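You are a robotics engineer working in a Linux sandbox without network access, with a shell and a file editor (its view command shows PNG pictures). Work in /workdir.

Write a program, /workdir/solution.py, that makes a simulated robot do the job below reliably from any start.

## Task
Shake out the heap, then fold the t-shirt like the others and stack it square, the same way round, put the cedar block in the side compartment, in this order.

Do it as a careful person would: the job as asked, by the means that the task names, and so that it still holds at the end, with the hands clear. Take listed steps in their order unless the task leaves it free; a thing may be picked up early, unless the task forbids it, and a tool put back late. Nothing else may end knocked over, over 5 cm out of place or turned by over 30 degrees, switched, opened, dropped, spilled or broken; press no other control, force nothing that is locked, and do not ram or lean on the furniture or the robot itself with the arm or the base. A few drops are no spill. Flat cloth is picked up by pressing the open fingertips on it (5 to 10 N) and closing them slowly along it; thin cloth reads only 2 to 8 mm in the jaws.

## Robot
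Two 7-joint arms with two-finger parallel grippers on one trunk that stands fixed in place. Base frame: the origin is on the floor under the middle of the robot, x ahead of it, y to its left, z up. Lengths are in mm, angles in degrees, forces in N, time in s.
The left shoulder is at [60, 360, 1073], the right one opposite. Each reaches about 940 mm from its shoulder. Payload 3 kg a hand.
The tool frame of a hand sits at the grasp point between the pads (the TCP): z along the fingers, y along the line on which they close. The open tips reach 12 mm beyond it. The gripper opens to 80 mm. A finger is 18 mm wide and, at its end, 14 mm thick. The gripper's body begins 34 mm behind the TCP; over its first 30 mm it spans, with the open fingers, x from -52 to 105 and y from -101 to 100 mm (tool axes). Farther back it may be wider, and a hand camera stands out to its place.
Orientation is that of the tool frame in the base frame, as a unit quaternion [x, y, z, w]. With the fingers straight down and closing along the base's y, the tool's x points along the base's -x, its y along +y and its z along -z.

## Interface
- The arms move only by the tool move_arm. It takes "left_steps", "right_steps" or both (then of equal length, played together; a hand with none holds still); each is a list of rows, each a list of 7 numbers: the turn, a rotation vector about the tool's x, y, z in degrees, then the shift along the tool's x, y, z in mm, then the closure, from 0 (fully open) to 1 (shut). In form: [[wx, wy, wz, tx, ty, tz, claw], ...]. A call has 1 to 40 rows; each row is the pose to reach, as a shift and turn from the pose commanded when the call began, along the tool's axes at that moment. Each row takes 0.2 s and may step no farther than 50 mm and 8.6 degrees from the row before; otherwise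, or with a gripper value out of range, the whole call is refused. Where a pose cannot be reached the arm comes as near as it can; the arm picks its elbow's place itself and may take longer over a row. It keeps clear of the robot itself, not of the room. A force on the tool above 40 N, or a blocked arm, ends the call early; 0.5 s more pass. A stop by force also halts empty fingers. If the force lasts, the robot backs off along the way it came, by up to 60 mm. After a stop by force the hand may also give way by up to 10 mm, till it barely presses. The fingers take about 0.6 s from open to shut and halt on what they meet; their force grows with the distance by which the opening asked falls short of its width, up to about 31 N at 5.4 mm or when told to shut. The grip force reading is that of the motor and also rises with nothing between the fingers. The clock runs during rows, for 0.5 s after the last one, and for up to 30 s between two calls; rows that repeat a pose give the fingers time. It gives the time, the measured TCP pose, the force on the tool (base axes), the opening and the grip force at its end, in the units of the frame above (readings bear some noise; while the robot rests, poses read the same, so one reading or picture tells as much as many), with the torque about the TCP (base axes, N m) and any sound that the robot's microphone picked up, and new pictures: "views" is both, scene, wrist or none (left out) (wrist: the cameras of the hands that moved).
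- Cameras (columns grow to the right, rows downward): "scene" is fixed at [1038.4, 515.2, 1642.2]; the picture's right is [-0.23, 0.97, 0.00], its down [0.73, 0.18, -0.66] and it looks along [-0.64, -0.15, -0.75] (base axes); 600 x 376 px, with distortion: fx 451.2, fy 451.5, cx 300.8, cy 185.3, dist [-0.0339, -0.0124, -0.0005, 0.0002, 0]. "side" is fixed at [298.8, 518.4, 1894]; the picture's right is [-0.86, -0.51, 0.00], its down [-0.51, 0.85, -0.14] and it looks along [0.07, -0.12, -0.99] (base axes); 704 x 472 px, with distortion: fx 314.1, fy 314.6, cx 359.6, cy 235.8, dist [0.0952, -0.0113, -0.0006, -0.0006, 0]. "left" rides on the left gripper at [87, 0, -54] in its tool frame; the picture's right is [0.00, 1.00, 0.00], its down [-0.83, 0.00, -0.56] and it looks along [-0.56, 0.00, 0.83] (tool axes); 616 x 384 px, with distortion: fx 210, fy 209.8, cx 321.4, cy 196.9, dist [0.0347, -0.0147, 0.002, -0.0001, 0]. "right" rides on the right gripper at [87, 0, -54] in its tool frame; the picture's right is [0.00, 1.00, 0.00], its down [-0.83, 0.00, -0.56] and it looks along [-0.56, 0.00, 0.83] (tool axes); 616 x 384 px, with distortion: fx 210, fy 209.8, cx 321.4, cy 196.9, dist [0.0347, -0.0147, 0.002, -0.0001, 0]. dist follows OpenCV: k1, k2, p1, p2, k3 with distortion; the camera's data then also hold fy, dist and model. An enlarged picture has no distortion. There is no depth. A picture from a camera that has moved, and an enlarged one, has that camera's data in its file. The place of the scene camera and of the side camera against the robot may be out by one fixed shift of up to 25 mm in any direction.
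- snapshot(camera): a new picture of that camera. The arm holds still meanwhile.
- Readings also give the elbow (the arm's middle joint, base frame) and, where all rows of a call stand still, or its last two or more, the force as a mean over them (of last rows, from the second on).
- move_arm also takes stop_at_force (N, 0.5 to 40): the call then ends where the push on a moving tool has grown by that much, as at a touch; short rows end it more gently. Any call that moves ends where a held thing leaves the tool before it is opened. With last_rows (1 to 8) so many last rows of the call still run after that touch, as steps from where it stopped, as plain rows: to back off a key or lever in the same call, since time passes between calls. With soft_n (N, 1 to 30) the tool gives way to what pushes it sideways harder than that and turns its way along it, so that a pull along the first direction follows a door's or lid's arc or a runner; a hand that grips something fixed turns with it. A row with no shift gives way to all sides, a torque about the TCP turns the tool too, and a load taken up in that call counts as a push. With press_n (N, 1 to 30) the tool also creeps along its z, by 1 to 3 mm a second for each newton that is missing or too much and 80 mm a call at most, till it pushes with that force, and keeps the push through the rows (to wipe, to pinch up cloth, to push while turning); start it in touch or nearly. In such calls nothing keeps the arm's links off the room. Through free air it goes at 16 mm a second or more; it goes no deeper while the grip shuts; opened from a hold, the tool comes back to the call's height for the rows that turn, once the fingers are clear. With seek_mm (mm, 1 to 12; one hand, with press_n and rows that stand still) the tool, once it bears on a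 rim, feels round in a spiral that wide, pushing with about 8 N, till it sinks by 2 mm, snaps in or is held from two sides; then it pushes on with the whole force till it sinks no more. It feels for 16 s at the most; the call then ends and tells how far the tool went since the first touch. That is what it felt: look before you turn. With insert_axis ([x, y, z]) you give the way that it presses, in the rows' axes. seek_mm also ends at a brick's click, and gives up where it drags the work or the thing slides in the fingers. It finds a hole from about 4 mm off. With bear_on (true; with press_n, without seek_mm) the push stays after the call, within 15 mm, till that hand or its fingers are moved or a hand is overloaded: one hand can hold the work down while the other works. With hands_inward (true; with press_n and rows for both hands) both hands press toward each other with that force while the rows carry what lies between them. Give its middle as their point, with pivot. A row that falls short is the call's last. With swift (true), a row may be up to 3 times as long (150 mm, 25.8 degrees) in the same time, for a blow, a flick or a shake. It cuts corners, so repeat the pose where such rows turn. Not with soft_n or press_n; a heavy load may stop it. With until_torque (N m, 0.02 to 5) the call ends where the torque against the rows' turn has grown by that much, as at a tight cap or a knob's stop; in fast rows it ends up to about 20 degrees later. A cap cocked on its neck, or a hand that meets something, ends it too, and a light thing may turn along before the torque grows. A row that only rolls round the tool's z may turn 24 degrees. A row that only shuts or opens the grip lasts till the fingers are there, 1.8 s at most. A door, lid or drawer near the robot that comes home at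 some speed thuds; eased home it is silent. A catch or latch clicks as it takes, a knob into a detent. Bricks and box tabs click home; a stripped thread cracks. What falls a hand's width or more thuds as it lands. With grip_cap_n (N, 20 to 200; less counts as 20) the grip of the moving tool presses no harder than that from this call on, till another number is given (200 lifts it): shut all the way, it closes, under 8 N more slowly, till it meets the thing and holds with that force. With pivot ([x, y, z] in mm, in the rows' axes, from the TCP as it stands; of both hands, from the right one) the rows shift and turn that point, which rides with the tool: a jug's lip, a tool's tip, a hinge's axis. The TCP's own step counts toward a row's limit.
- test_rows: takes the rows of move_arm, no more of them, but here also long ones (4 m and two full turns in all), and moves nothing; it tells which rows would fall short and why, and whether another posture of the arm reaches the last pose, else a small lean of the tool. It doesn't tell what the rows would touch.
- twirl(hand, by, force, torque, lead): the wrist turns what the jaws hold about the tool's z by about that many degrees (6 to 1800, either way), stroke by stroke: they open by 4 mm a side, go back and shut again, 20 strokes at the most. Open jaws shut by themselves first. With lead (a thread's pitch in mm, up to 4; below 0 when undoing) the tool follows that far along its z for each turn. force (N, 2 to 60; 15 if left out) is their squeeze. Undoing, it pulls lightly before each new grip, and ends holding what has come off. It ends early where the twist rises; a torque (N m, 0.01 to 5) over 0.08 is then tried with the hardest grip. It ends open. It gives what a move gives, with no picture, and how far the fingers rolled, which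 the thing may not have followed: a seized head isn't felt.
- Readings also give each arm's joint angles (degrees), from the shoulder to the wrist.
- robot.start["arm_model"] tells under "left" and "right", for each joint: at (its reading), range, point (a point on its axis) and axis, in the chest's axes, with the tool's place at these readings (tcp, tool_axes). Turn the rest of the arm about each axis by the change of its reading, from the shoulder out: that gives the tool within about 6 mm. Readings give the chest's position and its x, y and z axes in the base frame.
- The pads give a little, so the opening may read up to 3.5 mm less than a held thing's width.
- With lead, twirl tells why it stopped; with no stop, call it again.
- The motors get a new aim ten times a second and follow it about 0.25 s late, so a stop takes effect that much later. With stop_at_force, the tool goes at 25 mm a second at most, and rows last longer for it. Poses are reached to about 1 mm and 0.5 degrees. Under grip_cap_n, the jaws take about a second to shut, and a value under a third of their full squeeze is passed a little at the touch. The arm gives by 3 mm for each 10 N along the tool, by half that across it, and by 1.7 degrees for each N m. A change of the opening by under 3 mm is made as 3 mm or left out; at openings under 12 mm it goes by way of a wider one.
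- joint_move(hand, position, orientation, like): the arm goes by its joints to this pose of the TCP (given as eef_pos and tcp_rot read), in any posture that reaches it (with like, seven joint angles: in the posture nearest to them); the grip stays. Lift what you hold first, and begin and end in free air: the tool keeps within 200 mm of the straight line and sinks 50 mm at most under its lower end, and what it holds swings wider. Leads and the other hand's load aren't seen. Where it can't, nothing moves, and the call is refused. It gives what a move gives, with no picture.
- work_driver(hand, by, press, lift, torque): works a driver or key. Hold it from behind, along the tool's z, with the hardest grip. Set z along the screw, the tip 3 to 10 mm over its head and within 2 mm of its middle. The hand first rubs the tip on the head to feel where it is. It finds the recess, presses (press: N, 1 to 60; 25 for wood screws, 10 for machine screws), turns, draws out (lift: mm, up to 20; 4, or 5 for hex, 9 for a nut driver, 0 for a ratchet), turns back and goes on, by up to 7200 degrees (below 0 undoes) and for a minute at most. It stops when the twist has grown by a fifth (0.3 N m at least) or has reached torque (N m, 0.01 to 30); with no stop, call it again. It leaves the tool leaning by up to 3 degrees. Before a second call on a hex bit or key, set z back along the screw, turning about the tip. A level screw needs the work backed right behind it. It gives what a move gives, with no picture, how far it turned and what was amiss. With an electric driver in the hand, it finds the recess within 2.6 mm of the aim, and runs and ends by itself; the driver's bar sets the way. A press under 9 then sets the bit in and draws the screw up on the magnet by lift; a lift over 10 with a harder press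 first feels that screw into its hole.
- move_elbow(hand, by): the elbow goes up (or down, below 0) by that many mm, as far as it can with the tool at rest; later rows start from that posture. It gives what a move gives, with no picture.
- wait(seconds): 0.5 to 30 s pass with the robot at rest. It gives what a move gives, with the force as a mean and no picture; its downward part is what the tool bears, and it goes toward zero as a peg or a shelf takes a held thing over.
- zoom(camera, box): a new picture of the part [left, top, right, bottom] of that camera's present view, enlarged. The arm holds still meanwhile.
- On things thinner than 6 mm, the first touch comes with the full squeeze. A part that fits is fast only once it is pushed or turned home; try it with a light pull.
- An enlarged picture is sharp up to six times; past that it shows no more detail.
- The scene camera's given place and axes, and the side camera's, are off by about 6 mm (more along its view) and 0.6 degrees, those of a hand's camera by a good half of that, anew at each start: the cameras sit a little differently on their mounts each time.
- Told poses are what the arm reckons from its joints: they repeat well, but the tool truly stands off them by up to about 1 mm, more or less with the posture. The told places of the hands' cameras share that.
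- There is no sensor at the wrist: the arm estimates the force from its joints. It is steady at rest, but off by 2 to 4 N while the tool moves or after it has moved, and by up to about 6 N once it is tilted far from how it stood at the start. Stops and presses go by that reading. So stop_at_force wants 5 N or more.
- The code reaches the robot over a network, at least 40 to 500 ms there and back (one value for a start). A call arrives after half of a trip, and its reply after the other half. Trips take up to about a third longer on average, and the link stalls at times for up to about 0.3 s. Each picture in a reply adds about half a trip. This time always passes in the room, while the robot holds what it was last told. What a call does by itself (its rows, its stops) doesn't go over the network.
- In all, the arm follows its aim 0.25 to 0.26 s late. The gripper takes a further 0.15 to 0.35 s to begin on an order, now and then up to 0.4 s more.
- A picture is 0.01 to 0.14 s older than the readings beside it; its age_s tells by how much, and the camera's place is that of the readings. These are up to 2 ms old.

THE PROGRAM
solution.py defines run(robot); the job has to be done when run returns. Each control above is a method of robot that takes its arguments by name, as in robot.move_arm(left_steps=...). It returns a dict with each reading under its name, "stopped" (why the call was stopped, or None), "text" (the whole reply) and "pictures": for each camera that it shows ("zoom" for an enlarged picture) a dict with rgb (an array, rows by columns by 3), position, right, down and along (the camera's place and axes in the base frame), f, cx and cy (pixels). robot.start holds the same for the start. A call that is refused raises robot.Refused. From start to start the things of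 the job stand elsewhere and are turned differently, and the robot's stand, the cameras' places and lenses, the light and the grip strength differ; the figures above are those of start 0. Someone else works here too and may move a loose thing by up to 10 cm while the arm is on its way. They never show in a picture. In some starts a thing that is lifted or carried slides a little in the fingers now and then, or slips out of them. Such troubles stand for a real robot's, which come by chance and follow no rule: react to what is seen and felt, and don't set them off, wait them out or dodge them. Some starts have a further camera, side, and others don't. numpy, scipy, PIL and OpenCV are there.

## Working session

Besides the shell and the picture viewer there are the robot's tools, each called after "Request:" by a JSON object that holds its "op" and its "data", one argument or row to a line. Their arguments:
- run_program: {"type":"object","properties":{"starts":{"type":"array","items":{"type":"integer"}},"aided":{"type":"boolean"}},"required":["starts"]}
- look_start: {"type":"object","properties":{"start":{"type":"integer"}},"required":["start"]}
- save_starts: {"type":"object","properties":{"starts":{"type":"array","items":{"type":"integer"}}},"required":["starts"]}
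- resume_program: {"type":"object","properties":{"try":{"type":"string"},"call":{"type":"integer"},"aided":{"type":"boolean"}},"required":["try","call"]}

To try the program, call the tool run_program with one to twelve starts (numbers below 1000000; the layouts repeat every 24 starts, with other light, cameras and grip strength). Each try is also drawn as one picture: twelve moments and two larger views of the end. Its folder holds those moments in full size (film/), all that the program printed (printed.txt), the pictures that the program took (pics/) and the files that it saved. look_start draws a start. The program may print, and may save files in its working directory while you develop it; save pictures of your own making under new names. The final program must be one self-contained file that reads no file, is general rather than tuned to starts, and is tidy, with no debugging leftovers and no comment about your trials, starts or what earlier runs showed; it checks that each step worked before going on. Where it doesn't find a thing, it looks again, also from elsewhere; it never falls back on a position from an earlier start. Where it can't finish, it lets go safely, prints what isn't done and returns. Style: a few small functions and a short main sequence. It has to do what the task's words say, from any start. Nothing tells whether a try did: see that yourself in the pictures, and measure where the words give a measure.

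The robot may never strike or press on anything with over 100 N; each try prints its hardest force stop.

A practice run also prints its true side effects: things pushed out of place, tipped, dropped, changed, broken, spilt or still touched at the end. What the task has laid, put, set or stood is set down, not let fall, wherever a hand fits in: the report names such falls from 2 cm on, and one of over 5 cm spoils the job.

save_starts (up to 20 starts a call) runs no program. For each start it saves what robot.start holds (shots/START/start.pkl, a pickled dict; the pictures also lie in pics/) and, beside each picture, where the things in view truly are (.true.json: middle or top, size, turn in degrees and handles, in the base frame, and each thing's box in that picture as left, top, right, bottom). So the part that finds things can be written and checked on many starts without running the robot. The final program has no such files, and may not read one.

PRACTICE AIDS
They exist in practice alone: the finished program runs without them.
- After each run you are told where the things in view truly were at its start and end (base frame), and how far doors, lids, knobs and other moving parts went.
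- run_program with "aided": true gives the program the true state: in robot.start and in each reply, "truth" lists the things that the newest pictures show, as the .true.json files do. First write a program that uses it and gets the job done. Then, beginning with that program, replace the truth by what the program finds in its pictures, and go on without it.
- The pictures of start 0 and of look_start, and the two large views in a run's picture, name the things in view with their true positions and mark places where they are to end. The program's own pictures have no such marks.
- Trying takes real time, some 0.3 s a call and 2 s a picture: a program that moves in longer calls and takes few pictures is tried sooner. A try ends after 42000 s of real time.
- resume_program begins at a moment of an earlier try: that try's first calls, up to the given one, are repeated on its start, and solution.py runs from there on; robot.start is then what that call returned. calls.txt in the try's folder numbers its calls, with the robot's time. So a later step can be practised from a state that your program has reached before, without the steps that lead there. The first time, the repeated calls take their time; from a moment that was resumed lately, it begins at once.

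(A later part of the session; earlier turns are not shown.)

Request:
{"op": "run_program", "data": {
  "starts": [96,97,98,101,104,107,110,111,112,118,102,99],
  "aided": true
}}

```text
start 96: the program ran to its end; ended at 22 s after 15 calls; force stops 1, the hardest at 42 N; side effects: linen tray was pushed out of place; picture: runs/012_start96/film.png
truly, at the start (base frame, mm): yellow t-shirt middle [767.0, 113.0, 806.0], its own corners (two of the hem, then the upper outer ends) [[751.0, 103.0, 781.0], [817.0, 93.0, 781.0], [859.0, 88.0, 785.0], [668.0, 107.0, 781.0]], the middle of its top edge [857.0, 41.0, 781.0], 24% lying open; cedar block middle [512.0, 281.0, 791.0], turned -50.0 degrees; side compartment top [172.0, 808.0, 785.0], turned -39.0 degrees; battery middle [658.0, 530.0, 805.0], turned -3.0 degrees; checked napkin middle [638.0, 330.0, 803.0], its own corners [[724.0, 372.0, 807.0], [702.0, 295.0, 796.0], [684.0, 267.0, 794.0], [559.0, 309.0, 780.0]], 25% lying open; battery middle [689.0, 499.0, 805.0], turned -154.0 degrees; rechargeable battery middle [700.0, 573.0, 805.0], turned -26.0 degrees; sorting table middle drawer middle [467.0, 538.0, 683.0], slid to 0.0 (shut 0.0, open 288.0); rechargeable battery middle [732.0, 541.0, 805.0], turned -135.0 degrees; battery middle [764.0, 509.0, 805.0], turned -112.0 degrees
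truly, at the end (base frame, mm): yellow t-shirt middle [767.0, 113.0, 806.0], its own corners (two of the hem, then the upper outer ends) [[751.0, 103.0, 781.0], [817.0, 93.0, 781.0], [859.0, 88.0, 785.0], [668.0, 107.0, 781.0]], the middle of its top edge [857.0, 41.0, 781.0], 24% lying open; cedar block middle [512.0, 281.0, 791.0], turned -50.0 degrees; side compartment top [335.0, 568.0, 785.0], turned -72.0 degrees; linen tray middle [301.0, 675.0, 791.0], turned -72.0 degrees; sorting table middle drawer middle [467.0, 538.0, 683.0], slid to 0.0 (shut 0.0, open 288.0); folded t-shirt middle [287.0, 702.0, 816.0], turned -71.0 degrees; folded t-shirt middle [291.0, 709.0, 795.0], turned -74.0 degrees; battery middle [658.0, 530.0, 805.0], turned -3.0 degrees; battery middle [689.0, 499.0, 805.0], turned -154.0 degrees; checked napkin middle [638.0, 330.0, 803.0], its own corners [[724.0, 372.0, 807.0], [702.0, 295.0, 796.0], [684.0, 267.0, 794.0], [559.0, 309.0, 780.0]], 25% lying open; rechargeable battery middle [700.0, 573.0, 805.0], turned -26.0 degrees; rechargeable battery middle [732.0, 541.0, 805.0], turned -135.0 degrees; hole punch lever middle [444.0, 620.0, 422.0], turned to -0.0 degrees (shut 0.0, open 40.0); battery middle [764.0, 509.0, 805.0], turned -112.0 degrees
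truly, parts that move: sorting table middle drawer slides from 0 (shut) to 288 (open) mm: 0 at the start, 0 to 0 on the way, 0 at the end; hole punch lever turns from 0 (shut) to 40 (open) degrees: -0 at the start, -0 to -0 on the way, -0 at the end

start 97: the program ran to its end; ended at 22 s after 15 calls; force stops 1, the hardest at 40 N; side effects: linen tray was pushed out of place; picture: runs/012_start97/film.png
truly, at the start (base frame, mm): yellow t-shirt middle [552.0, -377.0, 806.0], its own corners (two of the hem, then the upper outer ends) [[535.0, -369.0, 781.0], [564.0, -429.0, 781.0], [584.0, -467.0, 785.0], [492.0, -299.0, 781.0]], the middle of its top edge [544.0, -492.0, 781.0], 24% lying open; cedar block middle [477.0, -95.0, 791.0], turned -85.0 degrees; side compartment top [649.0, 459.0, 785.0], turned -78.0 degrees; battery middle [740.0, -40.0, 805.0], turned -48.0 degrees; rechargeable battery middle [800.0, -40.0, 805.0], turned -71.0 degrees; checked napkin middle [585.0, -168.0, 803.0], its own corners [[675.0, -199.0, 807.0], [604.0, -238.0, 796.0], [573.0, -245.0, 794.0], [514.0, -127.0, 780.0]], 25% lying open; battery middle [740.0, -85.0, 805.0], turned 161.0 degrees; rechargeable battery middle [800.0, -85.0, 805.0], turned -180.0 degrees; battery middle [800.0, -130.0, 805.0], turned -157.0 degrees; photo slide middle [700.0, -390.0, 781.0], turned -91.0 degrees
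truly, at the end (base frame, mm): yellow t-shirt middle [552.0, -377.0, 806.0], its own corners (two of the hem, then the upper outer ends) [[535.0, -369.0, 781.0], [564.0, -429.0, 781.0], [584.0, -467.0, 785.0], [492.0, -299.0, 781.0]], the middle of its top edge [544.0, -492.0, 781.0], 24% lying open; cedar block middle [477.0, -95.0, 791.0], turned -85.0 degrees; side compartment top [584.0, 227.0, 785.0], turned -122.0 degrees; linen tray middle [644.0, 323.0, 791.0], turned -122.0 degrees; folded t-shirt middle [655.0, 350.0, 816.0], turned -121.0 degrees; folded t-shirt middle [663.0, 353.0, 795.0], turned -123.0 degrees; battery middle [740.0, -40.0, 805.0], turned -48.0 degrees; photo slide middle [700.0, -455.0, 781.0], turned -84.0 degrees; photo slide middle [700.0, -390.0, 781.0], turned -91.0 degrees; battery middle [740.0, -85.0, 805.0], turned 161.0 degrees; rechargeable battery middle [800.0, -40.0, 805.0], turned -71.0 degrees; photo slide middle [700.0, -520.0, 781.0], turned -90.0 degrees; viewer contact arm middle [894.0, -495.0, 903.0], turned to 100.0 degrees (shut 0.0, open 100.0); viewer switch middle [800.0, -512.0, 816.0], turned to 0.0 degrees (shut 0.0, open 60.0); checked napkin middle [585.0, -168.0, 803.0], its own corners [[675.0, -199.0, 807.0], [604.0, -238.0, 796.0], [573.0, -245.0, 794.0], [514.0, -127.0, 780.0]], 25% lying open; slide viewer middle [843.0, -463.0, 827.0], turned -79.0 degrees
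truly, parts that move: viewer contact arm turns from 0 (shut) to 100 (open) degrees: 100 at the start, 100 to 100 on the way, 100 at the end; viewer switch turns from 0 (shut) to 60 (open) degrees: 0 at the start, 0 to 0 on the way, 0 at the end

start 98: the program ran to its end; ended at 54 s after 44 calls; force stops 0; side effects: none; picture: runs/012_start98/film.png
truly, at the start (base frame, mm): yellow t-shirt middle [734.0, -437.0, 806.0], its own corners (two of the hem, then the upper outer ends) [[717.0, -429.0, 781.0], [747.0, -489.0, 781.0], [766.0, -527.0, 785.0], [673.0, -359.0, 781.0]], the middle of its top edge [727.0, -552.0, 781.0], 24% lying open; cedar block middle [667.0, -99.0, 791.0], turned -70.0 degrees; side compartment top [799.0, 508.0, 785.0], turned -97.0 degrees; checked napkin middle [785.0, -167.0, 803.0], its own corners [[875.0, -199.0, 807.0], [805.0, -238.0, 796.0], [773.0, -245.0, 794.0], [714.0, -127.0, 780.0]], 25% lying open; sorting table middle drawer middle [811.0, 100.0, 683.0], slid to 0.0 (shut 0.0, open 288.0)
truly, at the end (base frame, mm): yellow t-shirt middle [734.0, -437.0, 806.0], its own corners (two of the hem, then the upper outer ends) [[717.0, -429.0, 781.0], [747.0, -489.0, 781.0], [766.0, -527.0, 785.0], [673.0, -359.0, 781.0]], the middle of its top edge [727.0, -552.0, 781.0], 24% lying open; cedar block middle [732.0, 517.0, 796.0], turned -97.0 degrees; side compartment top [801.0, 509.0, 785.0], turned -97.0 degrees; folded t-shirt middle [814.0, 651.0, 816.0], turned -96.0 degrees; linen tray middle [815.0, 621.0, 791.0], turned -97.0 degrees; folded t-shirt middle [820.0, 656.0, 795.0], turned -99.0 degrees; photo slide middle [900.0, -455.0, 781.0], turned -84.0 degrees; photo slide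 middle [900.0, -390.0, 781.0], turned -91.0 degrees; checked napkin middle [785.0, -167.0, 803.0], its own corners [[875.0, -199.0, 807.0], [805.0, -238.0, 796.0], [773.0, -245.0, 794.0], [714.0, -127.0, 780.0]], 25% lying open; photo slide middle [900.0, -520.0, 781.0], turned -90.0 degrees
truly, parts that move: sorting table middle drawer slides from 0 (shut) to 288 (open) mm: 0 at the start, 0 to 0 on the way, 0 at the end

start 101: the program ran to its end; ended at 68 s after 44 calls; force stops 0; side effects: none; picture: runs/012_start101/film.png
truly, at the start (base frame, mm): yellow t-shirt middle [692.0, -383.0, 806.0], its own corners (two of the hem, then the upper outer ends) [[675.0, -374.0, 781.0], [702.0, -435.0, 781.0], [719.0, -474.0, 785.0], [636.0, -302.0, 781.0]], the middle of its top edge [678.0, -497.0, 781.0], 24% lying open; cedar block middle [615.0, -51.0, 791.0], turned -93.0 degrees; side compartment top [801.0, 523.0, 785.0], turned -79.0 degrees; checked napkin middle [735.0, -117.0, 803.0], its own corners [[825.0, -149.0, 808.0], [754.0, -188.0, 796.0], [723.0, -195.0, 795.0], [665.0, -76.0, 780.0]], 25% lying open; battery middle [890.0, 10.0, 805.0], turned -48.0 degrees; photo slide middle [850.0, -340.0, 781.0], turned -91.0 degrees; photo slide middle [850.0, -405.0, 781.0], turned -84.0 degrees; battery middle [890.0, -35.0, 805.0], turned 161.0 degrees
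truly, at the end (base frame, mm): yellow t-shirt middle [692.0, -383.0, 806.0], its own corners (two of the hem, then the upper outer ends) [[675.0, -374.0, 781.0], [702.0, -435.0, 781.0], [719.0, -474.0, 785.0], [636.0, -302.0, 781.0]], the middle of its top edge [678.0, -497.0, 781.0], 24% lying open; cedar block middle [732.0, 510.0, 796.0], turned -80.0 degrees; side compartment top [801.0, 524.0, 785.0], turned -79.0 degrees; folded t-shirt middle [769.0, 664.0, 816.0], turned -78.0 degrees; linen tray middle [780.0, 635.0, 791.0], turned -79.0 degrees; folded t-shirt middle [773.0, 671.0, 795.0], turned -80.0 degrees; photo slide middle [850.0, -405.0, 781.0], turned -84.0 degrees; photo slide middle [850.0, -470.0, 781.0], turned -90.0 degrees; photo slide middle [850.0, -340.0, 781.0], turned -91.0 degrees; blunt pencil middle [875.0, -550.0, 783.0], turned -90.0 degrees; blunt pencil middle [875.0, -576.0, 783.0], turned -87.0 degrees; viewer switch middle [950.0, -461.0, 816.0], turned to 0.0 degrees (shut 0.0, open 60.0); blunt pencil middle [876.0, -601.0, 783.0], turned -84.0 degrees; checked napkin middle [735.0, -117.0, 803.0], its own corners [[825.0, -149.0, 808.0], [755.0, -188.0, 796.0], [722.0, -195.0, 795.0], [665.0, -76.0, 780.0]], 25% lying open
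truly, parts that move: viewer switch turns from 0 (shut) to 60 (open) degrees: 0 at the start, 0 to 0 on the way, 0 at the end; repeat switch slides from 0 (shut) to 30 (open) mm: 0 at the start, 0 to 0 on the way, 0 at the end

start 104: the program ran to its end; ended at 58 s after 44 calls; force stops 0; side effects: none; picture: runs/012_start104/film.png
truly, at the start (base frame, mm): yellow t-shirt middle [555.0, -140.0, 806.0], its own corners (two of the hem, then the upper outer ends) [[538.0, -132.0, 781.0], [570.0, -191.0, 781.0], [590.0, -228.0, 785.0], [492.0, -64.0, 781.0]], the middle of its top edge [552.0, -255.0, 781.0], 24% lying open; cedar block middle [466.0, 190.0, 791.0], turned -98.0 degrees; side compartment top [625.0, 755.0, 785.0], turned -91.0 degrees; checked napkin middle [585.0, 132.0, 803.0], its own corners [[675.0, 101.0, 807.0], [604.0, 62.0, 796.0], [573.0, 55.0, 794.0], [514.0, 173.0, 780.0]], 25% lying open; photo slide middle [700.0, -90.0, 781.0], turned -91.0 degrees; battery middle [740.0, 260.0, 805.0], turned -48.0 degrees; photo slide middle [700.0, -155.0, 781.0], turned -84.0 degrees; coin saucer middle [770.0, 40.0, 789.0], turned 90.0 degrees; battery middle [740.0, 215.0, 805.0], turned 161.0 degrees; photo slide middle [700.0, -220.0, 781.0], turned -90.0 degrees; rechargeable battery middle [800.0, 260.0, 805.0], turned -71.0 degrees
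truly, at the end (base frame, mm): yellow t-shirt middle [555.0, -140.0, 806.0], its own corners (two of the hem, then the upper outer ends) [[538.0, -132.0, 781.0], [570.0, -191.0, 781.0], [590.0, -228.0, 785.0], [492.0, -64.0, 781.0]], the middle of its top edge [552.0, -255.0, 781.0], 24% lying open; cedar block middle [557.0, 757.0, 796.0], turned -91.0 degrees; side compartment top [627.0, 755.0, 785.0], turned -91.0 degrees; folded t-shirt middle [625.0, 897.0, 816.0], turned -90.0 degrees; linen tray middle [630.0, 868.0, 791.0], turned -91.0 degrees; folded t-shirt middle [631.0, 903.0, 795.0], turned -93.0 degrees; blunt pencil middle [725.0, -352.0, 783.0], turned -84.0 degrees; blunt pencil middle [725.0, -326.0, 783.0], turned -87.0 degrees; blunt pencil middle [725.0, -300.0, 783.0], turned -90.0 degrees; sharpener crank middle [870.0, -456.0, 838.0], turned to 0.0 degrees (shut 0.0, open 360.0); photo slide middle [700.0, -220.0, 781.0], turned -90.0 degrees; shavings drawer middle [863.0, -400.0, 799.0], slid to 0.0 (shut 0.0, open 45.0); viewer switch middle [800.0, -212.0, 816.0], turned to 0.0 degrees (shut 0.0, open 60.0); viewer contact arm middle [894.0, -195.0, 903.0], turned to 100.0 degrees (shut 0.0, open 100.0); photo slide middle [700.0, -155.0, 781.0], turned -84.0 degrees; slide viewer middle [843.0, -163.0, 827.0], turned -79.0 degrees
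truly, parts that move: sharpener crank turns from 0 (shut) to 360 (open) degrees: 0 at the start, 0 to 0 on the way, 0 at the end; shavings drawer slides from 0 (shut) to 45 (open) mm: 0 at the start, 0 to 0 on the way, 0 at the end; viewer contact arm turns from 0 (shut) to 100 (open) degrees: 100 at the start, 100 to 100 on the way, 100 at the end; viewer switch turns from 0 (shut) to 60 (open) degrees: 0 at the start, 0 to 0 on the way, 0 at the end

start 107: the program ran to its end; ended at 54 s after 45 calls; force stops 0; side effects: none; picture: runs/012_start107/film.png
truly, at the start (base frame, mm): yellow t-shirt middle [637.0, -725.0, 806.0], its own corners (two of the hem, then the upper outer ends) [[620.0, -716.0, 781.0], [647.0, -777.0, 781.0], [664.0, -816.0, 785.0], [581.0, -644.0, 781.0]], the middle of its top edge [623.0, -839.0, 781.0], 24% lying open; cedar block middle [565.0, -395.0, 791.0], turned -82.0 degrees; side compartment top [701.0, 216.0, 785.0], turned -84.0 degrees; checked napkin middle [685.0, -467.0, 803.0], its own corners [[775.0, -499.0, 807.0], [705.0, -538.0, 796.0], [673.0, -545.0, 794.0], [614.0, -427.0, 780.0]], 25% lying open
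truly, at the end (base frame, mm): yellow t-shirt middle [637.0, -725.0, 806.0], its own corners (two of the hem, then the upper outer ends) [[620.0, -716.0, 781.0], [647.0, -777.0, 781.0], [664.0, -816.0, 785.0], [581.0, -644.0, 781.0]], the middle of its top edge [623.0, -839.0, 781.0], 24% lying open; cedar block middle [630.0, 213.0, 796.0], turned -83.0 degrees; side compartment top [701.0, 216.0, 785.0], turned -84.0 degrees; folded t-shirt middle [682.0, 357.0, 816.0], turned -83.0 degrees; linen tray middle [690.0, 329.0, 791.0], turned -84.0 degrees; folded t-shirt middle [686.0, 364.0, 795.0], turned -85.0 degrees

start 110: the program ran to its end; ended at 62 s after 40 calls; force stops 1, the hardest at 73 N; side effects: cedar block is still touched; picture: runs/012_start110/film.png
truly, at the start (base frame, mm): yellow t-shirt middle [620.0, -373.0, 806.0], its own corners (two of the hem, then the upper outer ends) [[602.0, -366.0, 781.0], [636.0, -424.0, 781.0], [658.0, -459.0, 785.0], [553.0, -300.0, 781.0]], the middle of its top edge [621.0, -488.0, 781.0], 24% lying open; cedar block middle [559.0, -112.0, 791.0], turned -80.0 degrees; side compartment top [709.0, 483.0, 785.0], turned -86.0 degrees; battery middle [840.0, -40.0, 805.0], turned -48.0 degrees; battery middle [840.0, -85.0, 805.0], turned 161.0 degrees; checked napkin middle [685.0, -167.0, 803.0], its own corners [[775.0, -199.0, 808.0], [705.0, -238.0, 796.0], [672.0, -245.0, 794.0], [614.0, -126.0, 780.0]], 25% lying open; rechargeable battery middle [900.0, -40.0, 805.0], turned -71.0 degrees; sorting table middle drawer middle [711.0, 100.0, 683.0], slid to 0.0 (shut 0.0, open 288.0); rechargeable battery middle [900.0, -85.0, 805.0], turned -180.0 degrees
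truly, at the end (base frame, mm): yellow t-shirt middle [620.0, -373.0, 806.0], its own corners (two of the hem, then the upper outer ends) [[602.0, -366.0, 781.0], [636.0, -424.0, 781.0], [658.0, -459.0, 785.0], [553.0, -300.0, 781.0]], the middle of its top edge [621.0, -488.0, 781.0], 24% lying open; cedar block middle [637.0, 481.0, 796.0], turned -86.0 degrees; side compartment top [707.0, 486.0, 785.0], turned -86.0 degrees; linen tray middle [699.0, 599.0, 791.0], turned -86.0 degrees; folded t-shirt middle [692.0, 627.0, 816.0], turned -85.0 degrees; folded t-shirt middle [697.0, 634.0, 795.0], turned -87.0 degrees; photo slide middle [800.0, -455.0, 781.0], turned -84.0 degrees; photo slide middle [800.0, -390.0, 781.0], turned -91.0 degrees; photo slide middle [800.0, -520.0, 781.0], turned -90.0 degrees; checked napkin middle [685.0, -167.0, 803.0], its own corners [[775.0, -199.0, 808.0], [705.0, -238.0, 796.0], [672.0, -245.0, 795.0], [614.0, -126.0, 780.0]], 25% lying open; viewer switch middle [900.0, -511.0, 816.0], turned to 0.0 degrees (shut 0.0, open 60.0); blunt pencil middle [825.0, -600.0, 783.0], turned -90.0 degrees; blunt pencil middle [825.0, -626.0, 783.0], turned -87.0 degrees; slide viewer middle [943.0, -463.0, 827.0], turned -79.0 degrees; coin saucer middle [870.0, -260.0, 789.0], turned 90.0 degrees; blunt pencil middle [826.0, -652.0, 783.0], turned -84.0 degrees
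truly, parts that move: sorting table middle drawer slides from 0 (shut) to 288 (open) mm: 0 at the start, 0 to 0 on the way, 0 at the end; viewer contact arm turns from 0 (shut) to 100 (open) degrees: 100 at the start, 100 to 100 on the way, 100 at the end; viewer switch turns from 0 (shut) to 60 (open) degrees: 0 at the start, 0 to 0 on the way, 0 at the end

start 111: the program ran to its end; ended at 68 s after 44 calls; force stops 0; side effects: none; picture: runs/012_start111/film.png
truly, at the start (base frame, mm): yellow t-shirt middle [616.0, -556.0, 806.0], its own corners (two of the hem, then the upper outer ends) [[598.0, -551.0, 781.0], [636.0, -606.0, 781.0], [660.0, -640.0, 785.0], [545.0, -488.0, 781.0]], the middle of its top edge [625.0, -671.0, 781.0], 24% lying open; cedar block middle [593.0, -198.0, 791.0], turned -95.0 degrees; side compartment top [674.0, 369.0, 785.0], turned -101.0 degrees; checked napkin middle [685.0, -267.0, 803.0], its own corners [[775.0, -299.0, 807.0], [705.0, -338.0, 796.0], [673.0, -345.0, 794.0], [614.0, -227.0, 780.0]], 25% lying open; battery middle [840.0, -140.0, 805.0], turned -48.0 degrees; sorting table middle drawer middle [711.0, 0.0, 683.0], slid to 0.0 (shut 0.0, open 288.0); battery middle [840.0, -185.0, 805.0], turned 161.0 degrees; rechargeable battery middle [900.0, -140.0, 805.0], turned -71.0 degrees; rechargeable battery middle [900.0, -185.0, 805.0], turned -180.0 degrees; battery middle [900.0, -230.0, 805.0], turned -157.0 degrees
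truly, at the end (base frame, mm): yellow t-shirt middle [616.0, -556.0, 806.0], its own corners (two of the hem, then the upper outer ends) [[598.0, -551.0, 781.0], [636.0, -606.0, 781.0], [660.0, -640.0, 785.0], [545.0, -488.0, 781.0]], the middle of its top edge [625.0, -671.0, 781.0], 24% lying open; cedar block middle [607.0, 385.0, 796.0], turned -102.0 degrees; side compartment top [675.0, 370.0, 785.0], turned -101.0 degrees; folded t-shirt middle [697.0, 511.0, 816.0], turned -100.0 degrees; linen tray middle [696.0, 481.0, 791.0], turned -101.0 degrees; folded t-shirt middle [703.0, 516.0, 795.0], turned -102.0 degrees; checked napkin middle [685.0, -267.0, 803.0], its own corners [[775.0, -299.0, 807.0], [705.0, -338.0, 796.0], [672.0, -345.0, 794.0], [614.0, -227.0, 780.0]], 25% lying open; photo slide middle [800.0, -490.0, 781.0], turned -91.0 degrees; photo slide middle [800.0, -555.0, 781.0], turned -84.0 degrees; coin saucer middle [870.0, -360.0, 789.0], turned 90.0 degrees; photo slide middle [800.0, -620.0, 781.0], turned -90.0 degrees; viewer switch middle [900.0, -611.0, 816.0], turned to 0.0 degrees (shut 0.0, open 60.0); battery middle [840.0, -185.0, 805.0], turned 161.0 degrees; slide viewer middle [943.0, -563.0, 827.0], turned -79.0 degrees
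truly, parts that move: sorting table middle drawer slides from 0 (shut) to 288 (open) mm: 0 at the start, 0 to 0 on the way, 0 at the end; viewer switch turns from 0 (shut) to 60 (open) degrees: 0 at the start, 0 to 0 on the way, 0 at the end; viewer contact arm turns from 0 (shut) to 100 (open) degrees: 100 at the start, 100 to 100 on the way, 100 at the end

start 112: the program ran to its end; ended at 56 s after 44 calls; force stops 0; side effects: none; picture: runs/012_start112/film.png
truly, at the start (base frame, mm): yellow t-shirt middle [670.0, -453.0, 806.0], its own corners (two of the hem, then the upper outer ends) [[651.0, -448.0, 781.0], [689.0, -503.0, 781.0], [714.0, -537.0, 785.0], [598.0, -385.0, 781.0]], the middle of its top edge [678.0, -568.0, 781.0], 24% lying open; cedar block middle [618.0, -153.0, 791.0], turned -79.0 degrees; side compartment top [825.0, 471.0, 785.0], turned -66.0 degrees
truly, at the end (base frame, mm): yellow t-shirt middle [670.0, -453.0, 806.0], its own corners (two of the hem, then the upper outer ends) [[651.0, -448.0, 781.0], [689.0, -503.0, 781.0], [714.0, -537.0, 785.0], [598.0, -385.0, 781.0]], the middle of its top edge [678.0, -568.0, 781.0], 24% lying open; cedar block middle [758.0, 445.0, 796.0], turned -66.0 degrees; side compartment top [822.0, 473.0, 785.0], turned -65.0 degrees; folded t-shirt middle [759.0, 601.0, 816.0], turned -64.0 degrees; linen tray middle [776.0, 576.0, 791.0], turned -65.0 degrees; folded t-shirt middle [761.0, 609.0, 795.0], turned -67.0 degrees; checked napkin middle [735.0, -218.0, 803.0], its own corners [[825.0, -249.0, 807.0], [754.0, -288.0, 796.0], [723.0, -295.0, 794.0], [664.0, -177.0, 780.0]], 25% lying open; photo slide middle [850.0, -440.0, 781.0], turned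 -91.0 degrees; photo slide middle [850.0, -505.0, 781.0], turned -84.0 degrees; photo slide middle [850.0, -570.0, 781.0], turned -90.0 degrees; coin saucer middle [920.0, -310.0, 789.0], turned 90.0 degrees
truly, parts that move: repeat switch slides from 0 (shut) to 30 (open) mm: 0 at the start, 0 to 0 on the way, 0 at the end; adding machine plus key slides from 0 (shut) to 4 (open) mm: -0 at the start, -0 to -0 on the way, -0 at the end; adding machine three key slides from 0 (shut) to 4 (open) mm: -0 at the start, -0 to -0 on the way, -0 at the end; adding machine minus key slides from 0 (shut) to 4 (open) mm: -0 at the start, -0 to -0 on the way, -0 at the end; adding machine zero key slides from 0 (shut) to 4 (open) mm: -0 at the start, -0 to -0 on the way, -0 at the end; adding machine two key slides from 0 (shut) to 4 (open) mm: -0 at the start, -0 to -0 on the way, -0 at the end

start 118: the program ran to its end; ended at 58 s after 40 calls; force stops 1, the hardest at 40 N; side effects: cedar block is still touched; picture: runs/012_start118/film.png
truly, at the start (base frame, mm): yellow t-shirt middle [675.0, -552.0, 806.0], its own corners (two of the hem, then the upper outer ends) [[658.0, -543.0, 781.0], [685.0, -604.0, 781.0], [702.0, -643.0, 785.0], [619.0, -471.0, 781.0]], the middle of its top edge [661.0, -666.0, 781.0], 24% lying open; cedar block middle [652.0, -241.0, 791.0], turned -101.0 degrees; side compartment top [820.0, 362.0, 785.0], turned -75.0 degrees; sorting table middle drawer middle [761.0, -50.0, 683.0], slid to 0.0 (shut 0.0, open 288.0); checked napkin middle [735.0, -317.0, 803.0], its own corners [[825.0, -349.0, 807.0], [755.0, -388.0, 796.0], [723.0, -395.0, 794.0], [664.0, -277.0, 780.0]], 25% lying open
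truly, at the end (base frame, mm): yellow t-shirt middle [675.0, -552.0, 806.0], its own corners (two of the hem, then the upper outer ends) [[658.0, -543.0, 781.0], [685.0, -604.0, 781.0], [702.0, -643.0, 785.0], [619.0, -471.0, 781.0]], the middle of its top edge [661.0, -666.0, 781.0], 24% lying open; cedar block middle [753.0, 344.0, 806.0], turned 15.0 degrees; side compartment top [819.0, 367.0, 785.0], turned -75.0 degrees; linen tray middle [790.0, 476.0, 791.0], turned -75.0 degrees; folded t-shirt middle [777.0, 503.0, 816.0], turned -74.0 degrees; folded t-shirt middle [781.0, 510.0, 795.0], turned -77.0 degrees; checked napkin middle [735.0, -317.0, 803.0], its own corners [[825.0, -349.0, 807.0], [755.0, -388.0, 796.0], [722.0, -395.0, 794.0], [664.0, -277.0, 780.0]], 25% lying open; photo slide middle [850.0, -540.0, 781.0], turned -91.0 degrees; photo slide middle [850.0, -605.0, 781.0], turned -84.0 degrees; coin saucer middle [920.0, -410.0, 789.0], turned 90.0 degrees; battery middle [890.0, -235.0, 805.0], turned 161.0 degrees
truly, parts that move: sorting table middle drawer slides from 0 (shut) to 288 (open) mm: 0 at the start, 0 to 0 on the way, 0 at the end; repeat switch slides from 0 (shut) to 30 (open) mm: 0 at the start, 0 to 0 on the way, 0 at the end; adding machine plus key slides from 0 (shut) to 4 (open) mm: -0 at the start, -0 to -0 on the way, -0 at the end; adding machine three key slides from 0 (shut) to 4 (open) mm: -0 at the start, -0 to -0 on the way, -0 at the end; adding machine minus key slides from 0 (shut) to 4 (open) mm: -0 at the start, -0 to -0 on the way, -0 at the end; adding machine two key slides from 0 (shut) to 4 (open) mm: -0 at the start, -0 to -0 on the way, -0 at the end; adding machine zero key slides from 0 (shut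) to 4 (open) mm: -0 at the start, -0 to -0 on the way, -0 at the end

start 102: the program ran to its end; ended at 70 s after 44 calls; force stops 0; side effects: none; picture: runs/012_start102/film.png
truly, at the start (base frame, mm): yellow t-shirt middle [512.0, -360.0, 806.0], its own corners (two of the hem, then the upper outer ends) [[493.0, -355.0, 781.0], [532.0, -410.0, 781.0], [557.0, -443.0, 785.0], [439.0, -293.0, 781.0]], the middle of its top edge [523.0, -475.0, 781.0], 24% lying open; cedar block middle [476.0, -55.0, 791.0], turned -90.0 degrees; side compartment top [608.0, 539.0, 785.0], turned -97.0 degrees; checked napkin middle [585.0, -117.0, 803.0], its own corners [[675.0, -149.0, 807.0], [605.0, -188.0, 796.0], [573.0, -195.0, 794.0], [514.0, -77.0, 780.0]], 25% lying open; battery middle [740.0, 10.0, 805.0], turned -48.0 degrees; photo slide middle [700.0, -340.0, 781.0], turned -91.0 degrees; battery middle [740.0, -35.0, 805.0], turned 161.0 degrees; rechargeable battery middle [800.0, 10.0, 805.0], turned -71.0 degrees; coin saucer middle [770.0, -210.0, 789.0], turned 90.0 degrees; photo slide middle [700.0, -405.0, 781.0], turned -84.0 degrees; rechargeable battery middle [800.0, -35.0, 805.0], turned -180.0 degrees; battery middle [800.0, -80.0, 805.0], turned -157.0 degrees; photo slide middle [700.0, -470.0, 781.0], turned -90.0 degrees
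truly, at the end (base frame, mm): yellow t-shirt middle [512.0, -360.0, 806.0], its own corners (two of the hem, then the upper outer ends) [[493.0, -355.0, 781.0], [532.0, -410.0, 781.0], [557.0, -443.0, 785.0], [439.0, -293.0, 781.0]], the middle of its top edge [523.0, -475.0, 781.0], 24% lying open; cedar block middle [539.0, 549.0, 796.0], turned -97.0 degrees; side compartment top [608.0, 540.0, 785.0], turned -97.0 degrees; folded t-shirt middle [621.0, 682.0, 816.0], turned -96.0 degrees; linen tray middle [623.0, 652.0, 791.0], turned -97.0 degrees; folded t-shirt middle [627.0, 688.0, 795.0], turned -99.0 degrees; photo slide middle [700.0, -405.0, 781.0], turned -84.0 degrees; photo slide middle [700.0, -470.0, 781.0], turned -90.0 degrees; photo slide middle [700.0, -340.0, 781.0], turned -91.0 degrees; viewer switch middle [800.0, -461.0, 816.0], turned to 0.0 degrees (shut 0.0, open 60.0); viewer contact arm middle [894.0, -445.0, 903.0], turned to 100.0 degrees (shut 0.0, open 100.0); blunt pencil middle [725.0, -550.0, 783.0], turned -90.0 degrees; slide viewer middle [843.0, -413.0, 827.0], turned -79.0 degrees; blunt pencil middle [725.0, -576.0, 783.0], turned -87.0 degrees; blunt pencil middle [726.0, -602.0, 783.0], turned -84.0 degrees; coin saucer middle [770.0, -210.0, 789.0], turned 90.0 degrees
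truly, parts that move: viewer contact arm turns from 0 (shut) to 100 (open) degrees: 100 at the start, 100 to 100 on the way, 100 at the end; viewer switch turns from 0 (shut) to 60 (open) degrees: 0 at the start, 0 to 0 on the way, 0 at the end

start 99: the program ran to its end; ended at 51 s after 37 calls; force stops 0; side effects: cedar block was dropped, not set down; cedar block was let fall 5 cm into its place; picture: runs/012_start99/film.png
truly, at the start (base frame, mm): yellow t-shirt middle [762.0, 104.0, 806.0], its own corners (two of the hem, then the upper outer ends) [[745.0, 96.0, 781.0], [809.0, 78.0, 781.0], [849.0, 66.0, 785.0], [664.0, 112.0, 781.0]], the middle of its top edge [841.0, 20.0, 781.0], 24% lying open; cedar block middle [480.0, 340.0, 791.0], turned -51.0 degrees; side compartment top [187.0, 825.0, 785.0], turned -40.0 degrees; battery middle [622.0, 566.0, 805.0], turned -3.0 degrees; battery middle [654.0, 534.0, 805.0], turned -154.0 degrees; checked napkin middle [603.0, 366.0, 803.0], its own corners [[689.0, 407.0, 807.0], [666.0, 330.0, 796.0], [649.0, 302.0, 794.0], [524.0, 344.0, 780.0]], 25% lying open; rechargeable battery middle [665.0, 608.0, 805.0], turned -26.0 degrees; rechargeable battery middle [697.0, 576.0, 805.0], turned -135.0 degrees; sorting table middle drawer middle [432.0, 574.0, 683.0], slid to 0.0 (shut 0.0, open 288.0); battery middle [728.0, 544.0, 805.0], turned -112.0 degrees
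truly, at the end (base frame, mm): yellow t-shirt middle [762.0, 104.0, 806.0], its own corners (two of the hem, then the upper outer ends) [[745.0, 96.0, 781.0], [809.0, 78.0, 781.0], [849.0, 66.0, 785.0], [664.0, 112.0, 781.0]], the middle of its top edge [841.0, 20.0, 781.0], 24% lying open; cedar block middle [477.0, 337.0, 791.0], turned -73.0 degrees; side compartment top [186.0, 826.0, 785.0], turned -40.0 degrees; checked napkin middle [603.0, 366.0, 803.0], its own corners [[689.0, 407.0, 807.0], [666.0, 330.0, 796.0], [649.0, 302.0, 794.0], [524.0, 344.0, 780.0]], 25% lying open; battery middle [654.0, 534.0, 805.0], turned -154.0 degrees; battery middle [622.0, 566.0, 805.0], turned -3.0 degrees; sorting table middle drawer middle [432.0, 574.0, 683.0], slid to 0.0 (shut 0.0, open 288.0); rechargeable battery middle [697.0, 576.0, 805.0], turned -135.0 degrees; battery middle [728.0, 544.0, 805.0], turned -112.0 degrees; rechargeable battery middle [665.0, 608.0, 805.0], turned -26.0 degrees; coin saucer middle [799.0, 431.0, 789.0], turned 135.0 degrees; photo slide middle [841.0, 290.0, 781.0], turned -46.0 degrees; sorting table right drawer middle [790.0, 215.0, 683.0], slid to 0.0 (shut 0.0, open 288.0); photo slide middle [887.0, 244.0, 781.0], turned -39.0 degrees
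truly, parts that move: sorting table middle drawer slides from 0 (shut) to 288 (open) mm: 0 at the start, 0 to 0 on the way, 0 at the end; coin counter switch slides from 0 (shut) to 25 (open) mm: 0 at the start, 0 to 0 on the way, 0 at the end; repeat switch slides from 0 (shut) to 30 (open) mm: 0 at the start, 0 to 0 on the way, 0 at the end; adding machine plus key slides from 0 (shut) to 4 (open) mm: -0 at the start, -0 to -0 on the way, -0 at the end; sorting table right drawer slides from 0 (shut) to 288 (open) mm: 0 at the start, 0 to 0 on the way, 0 at the end
```

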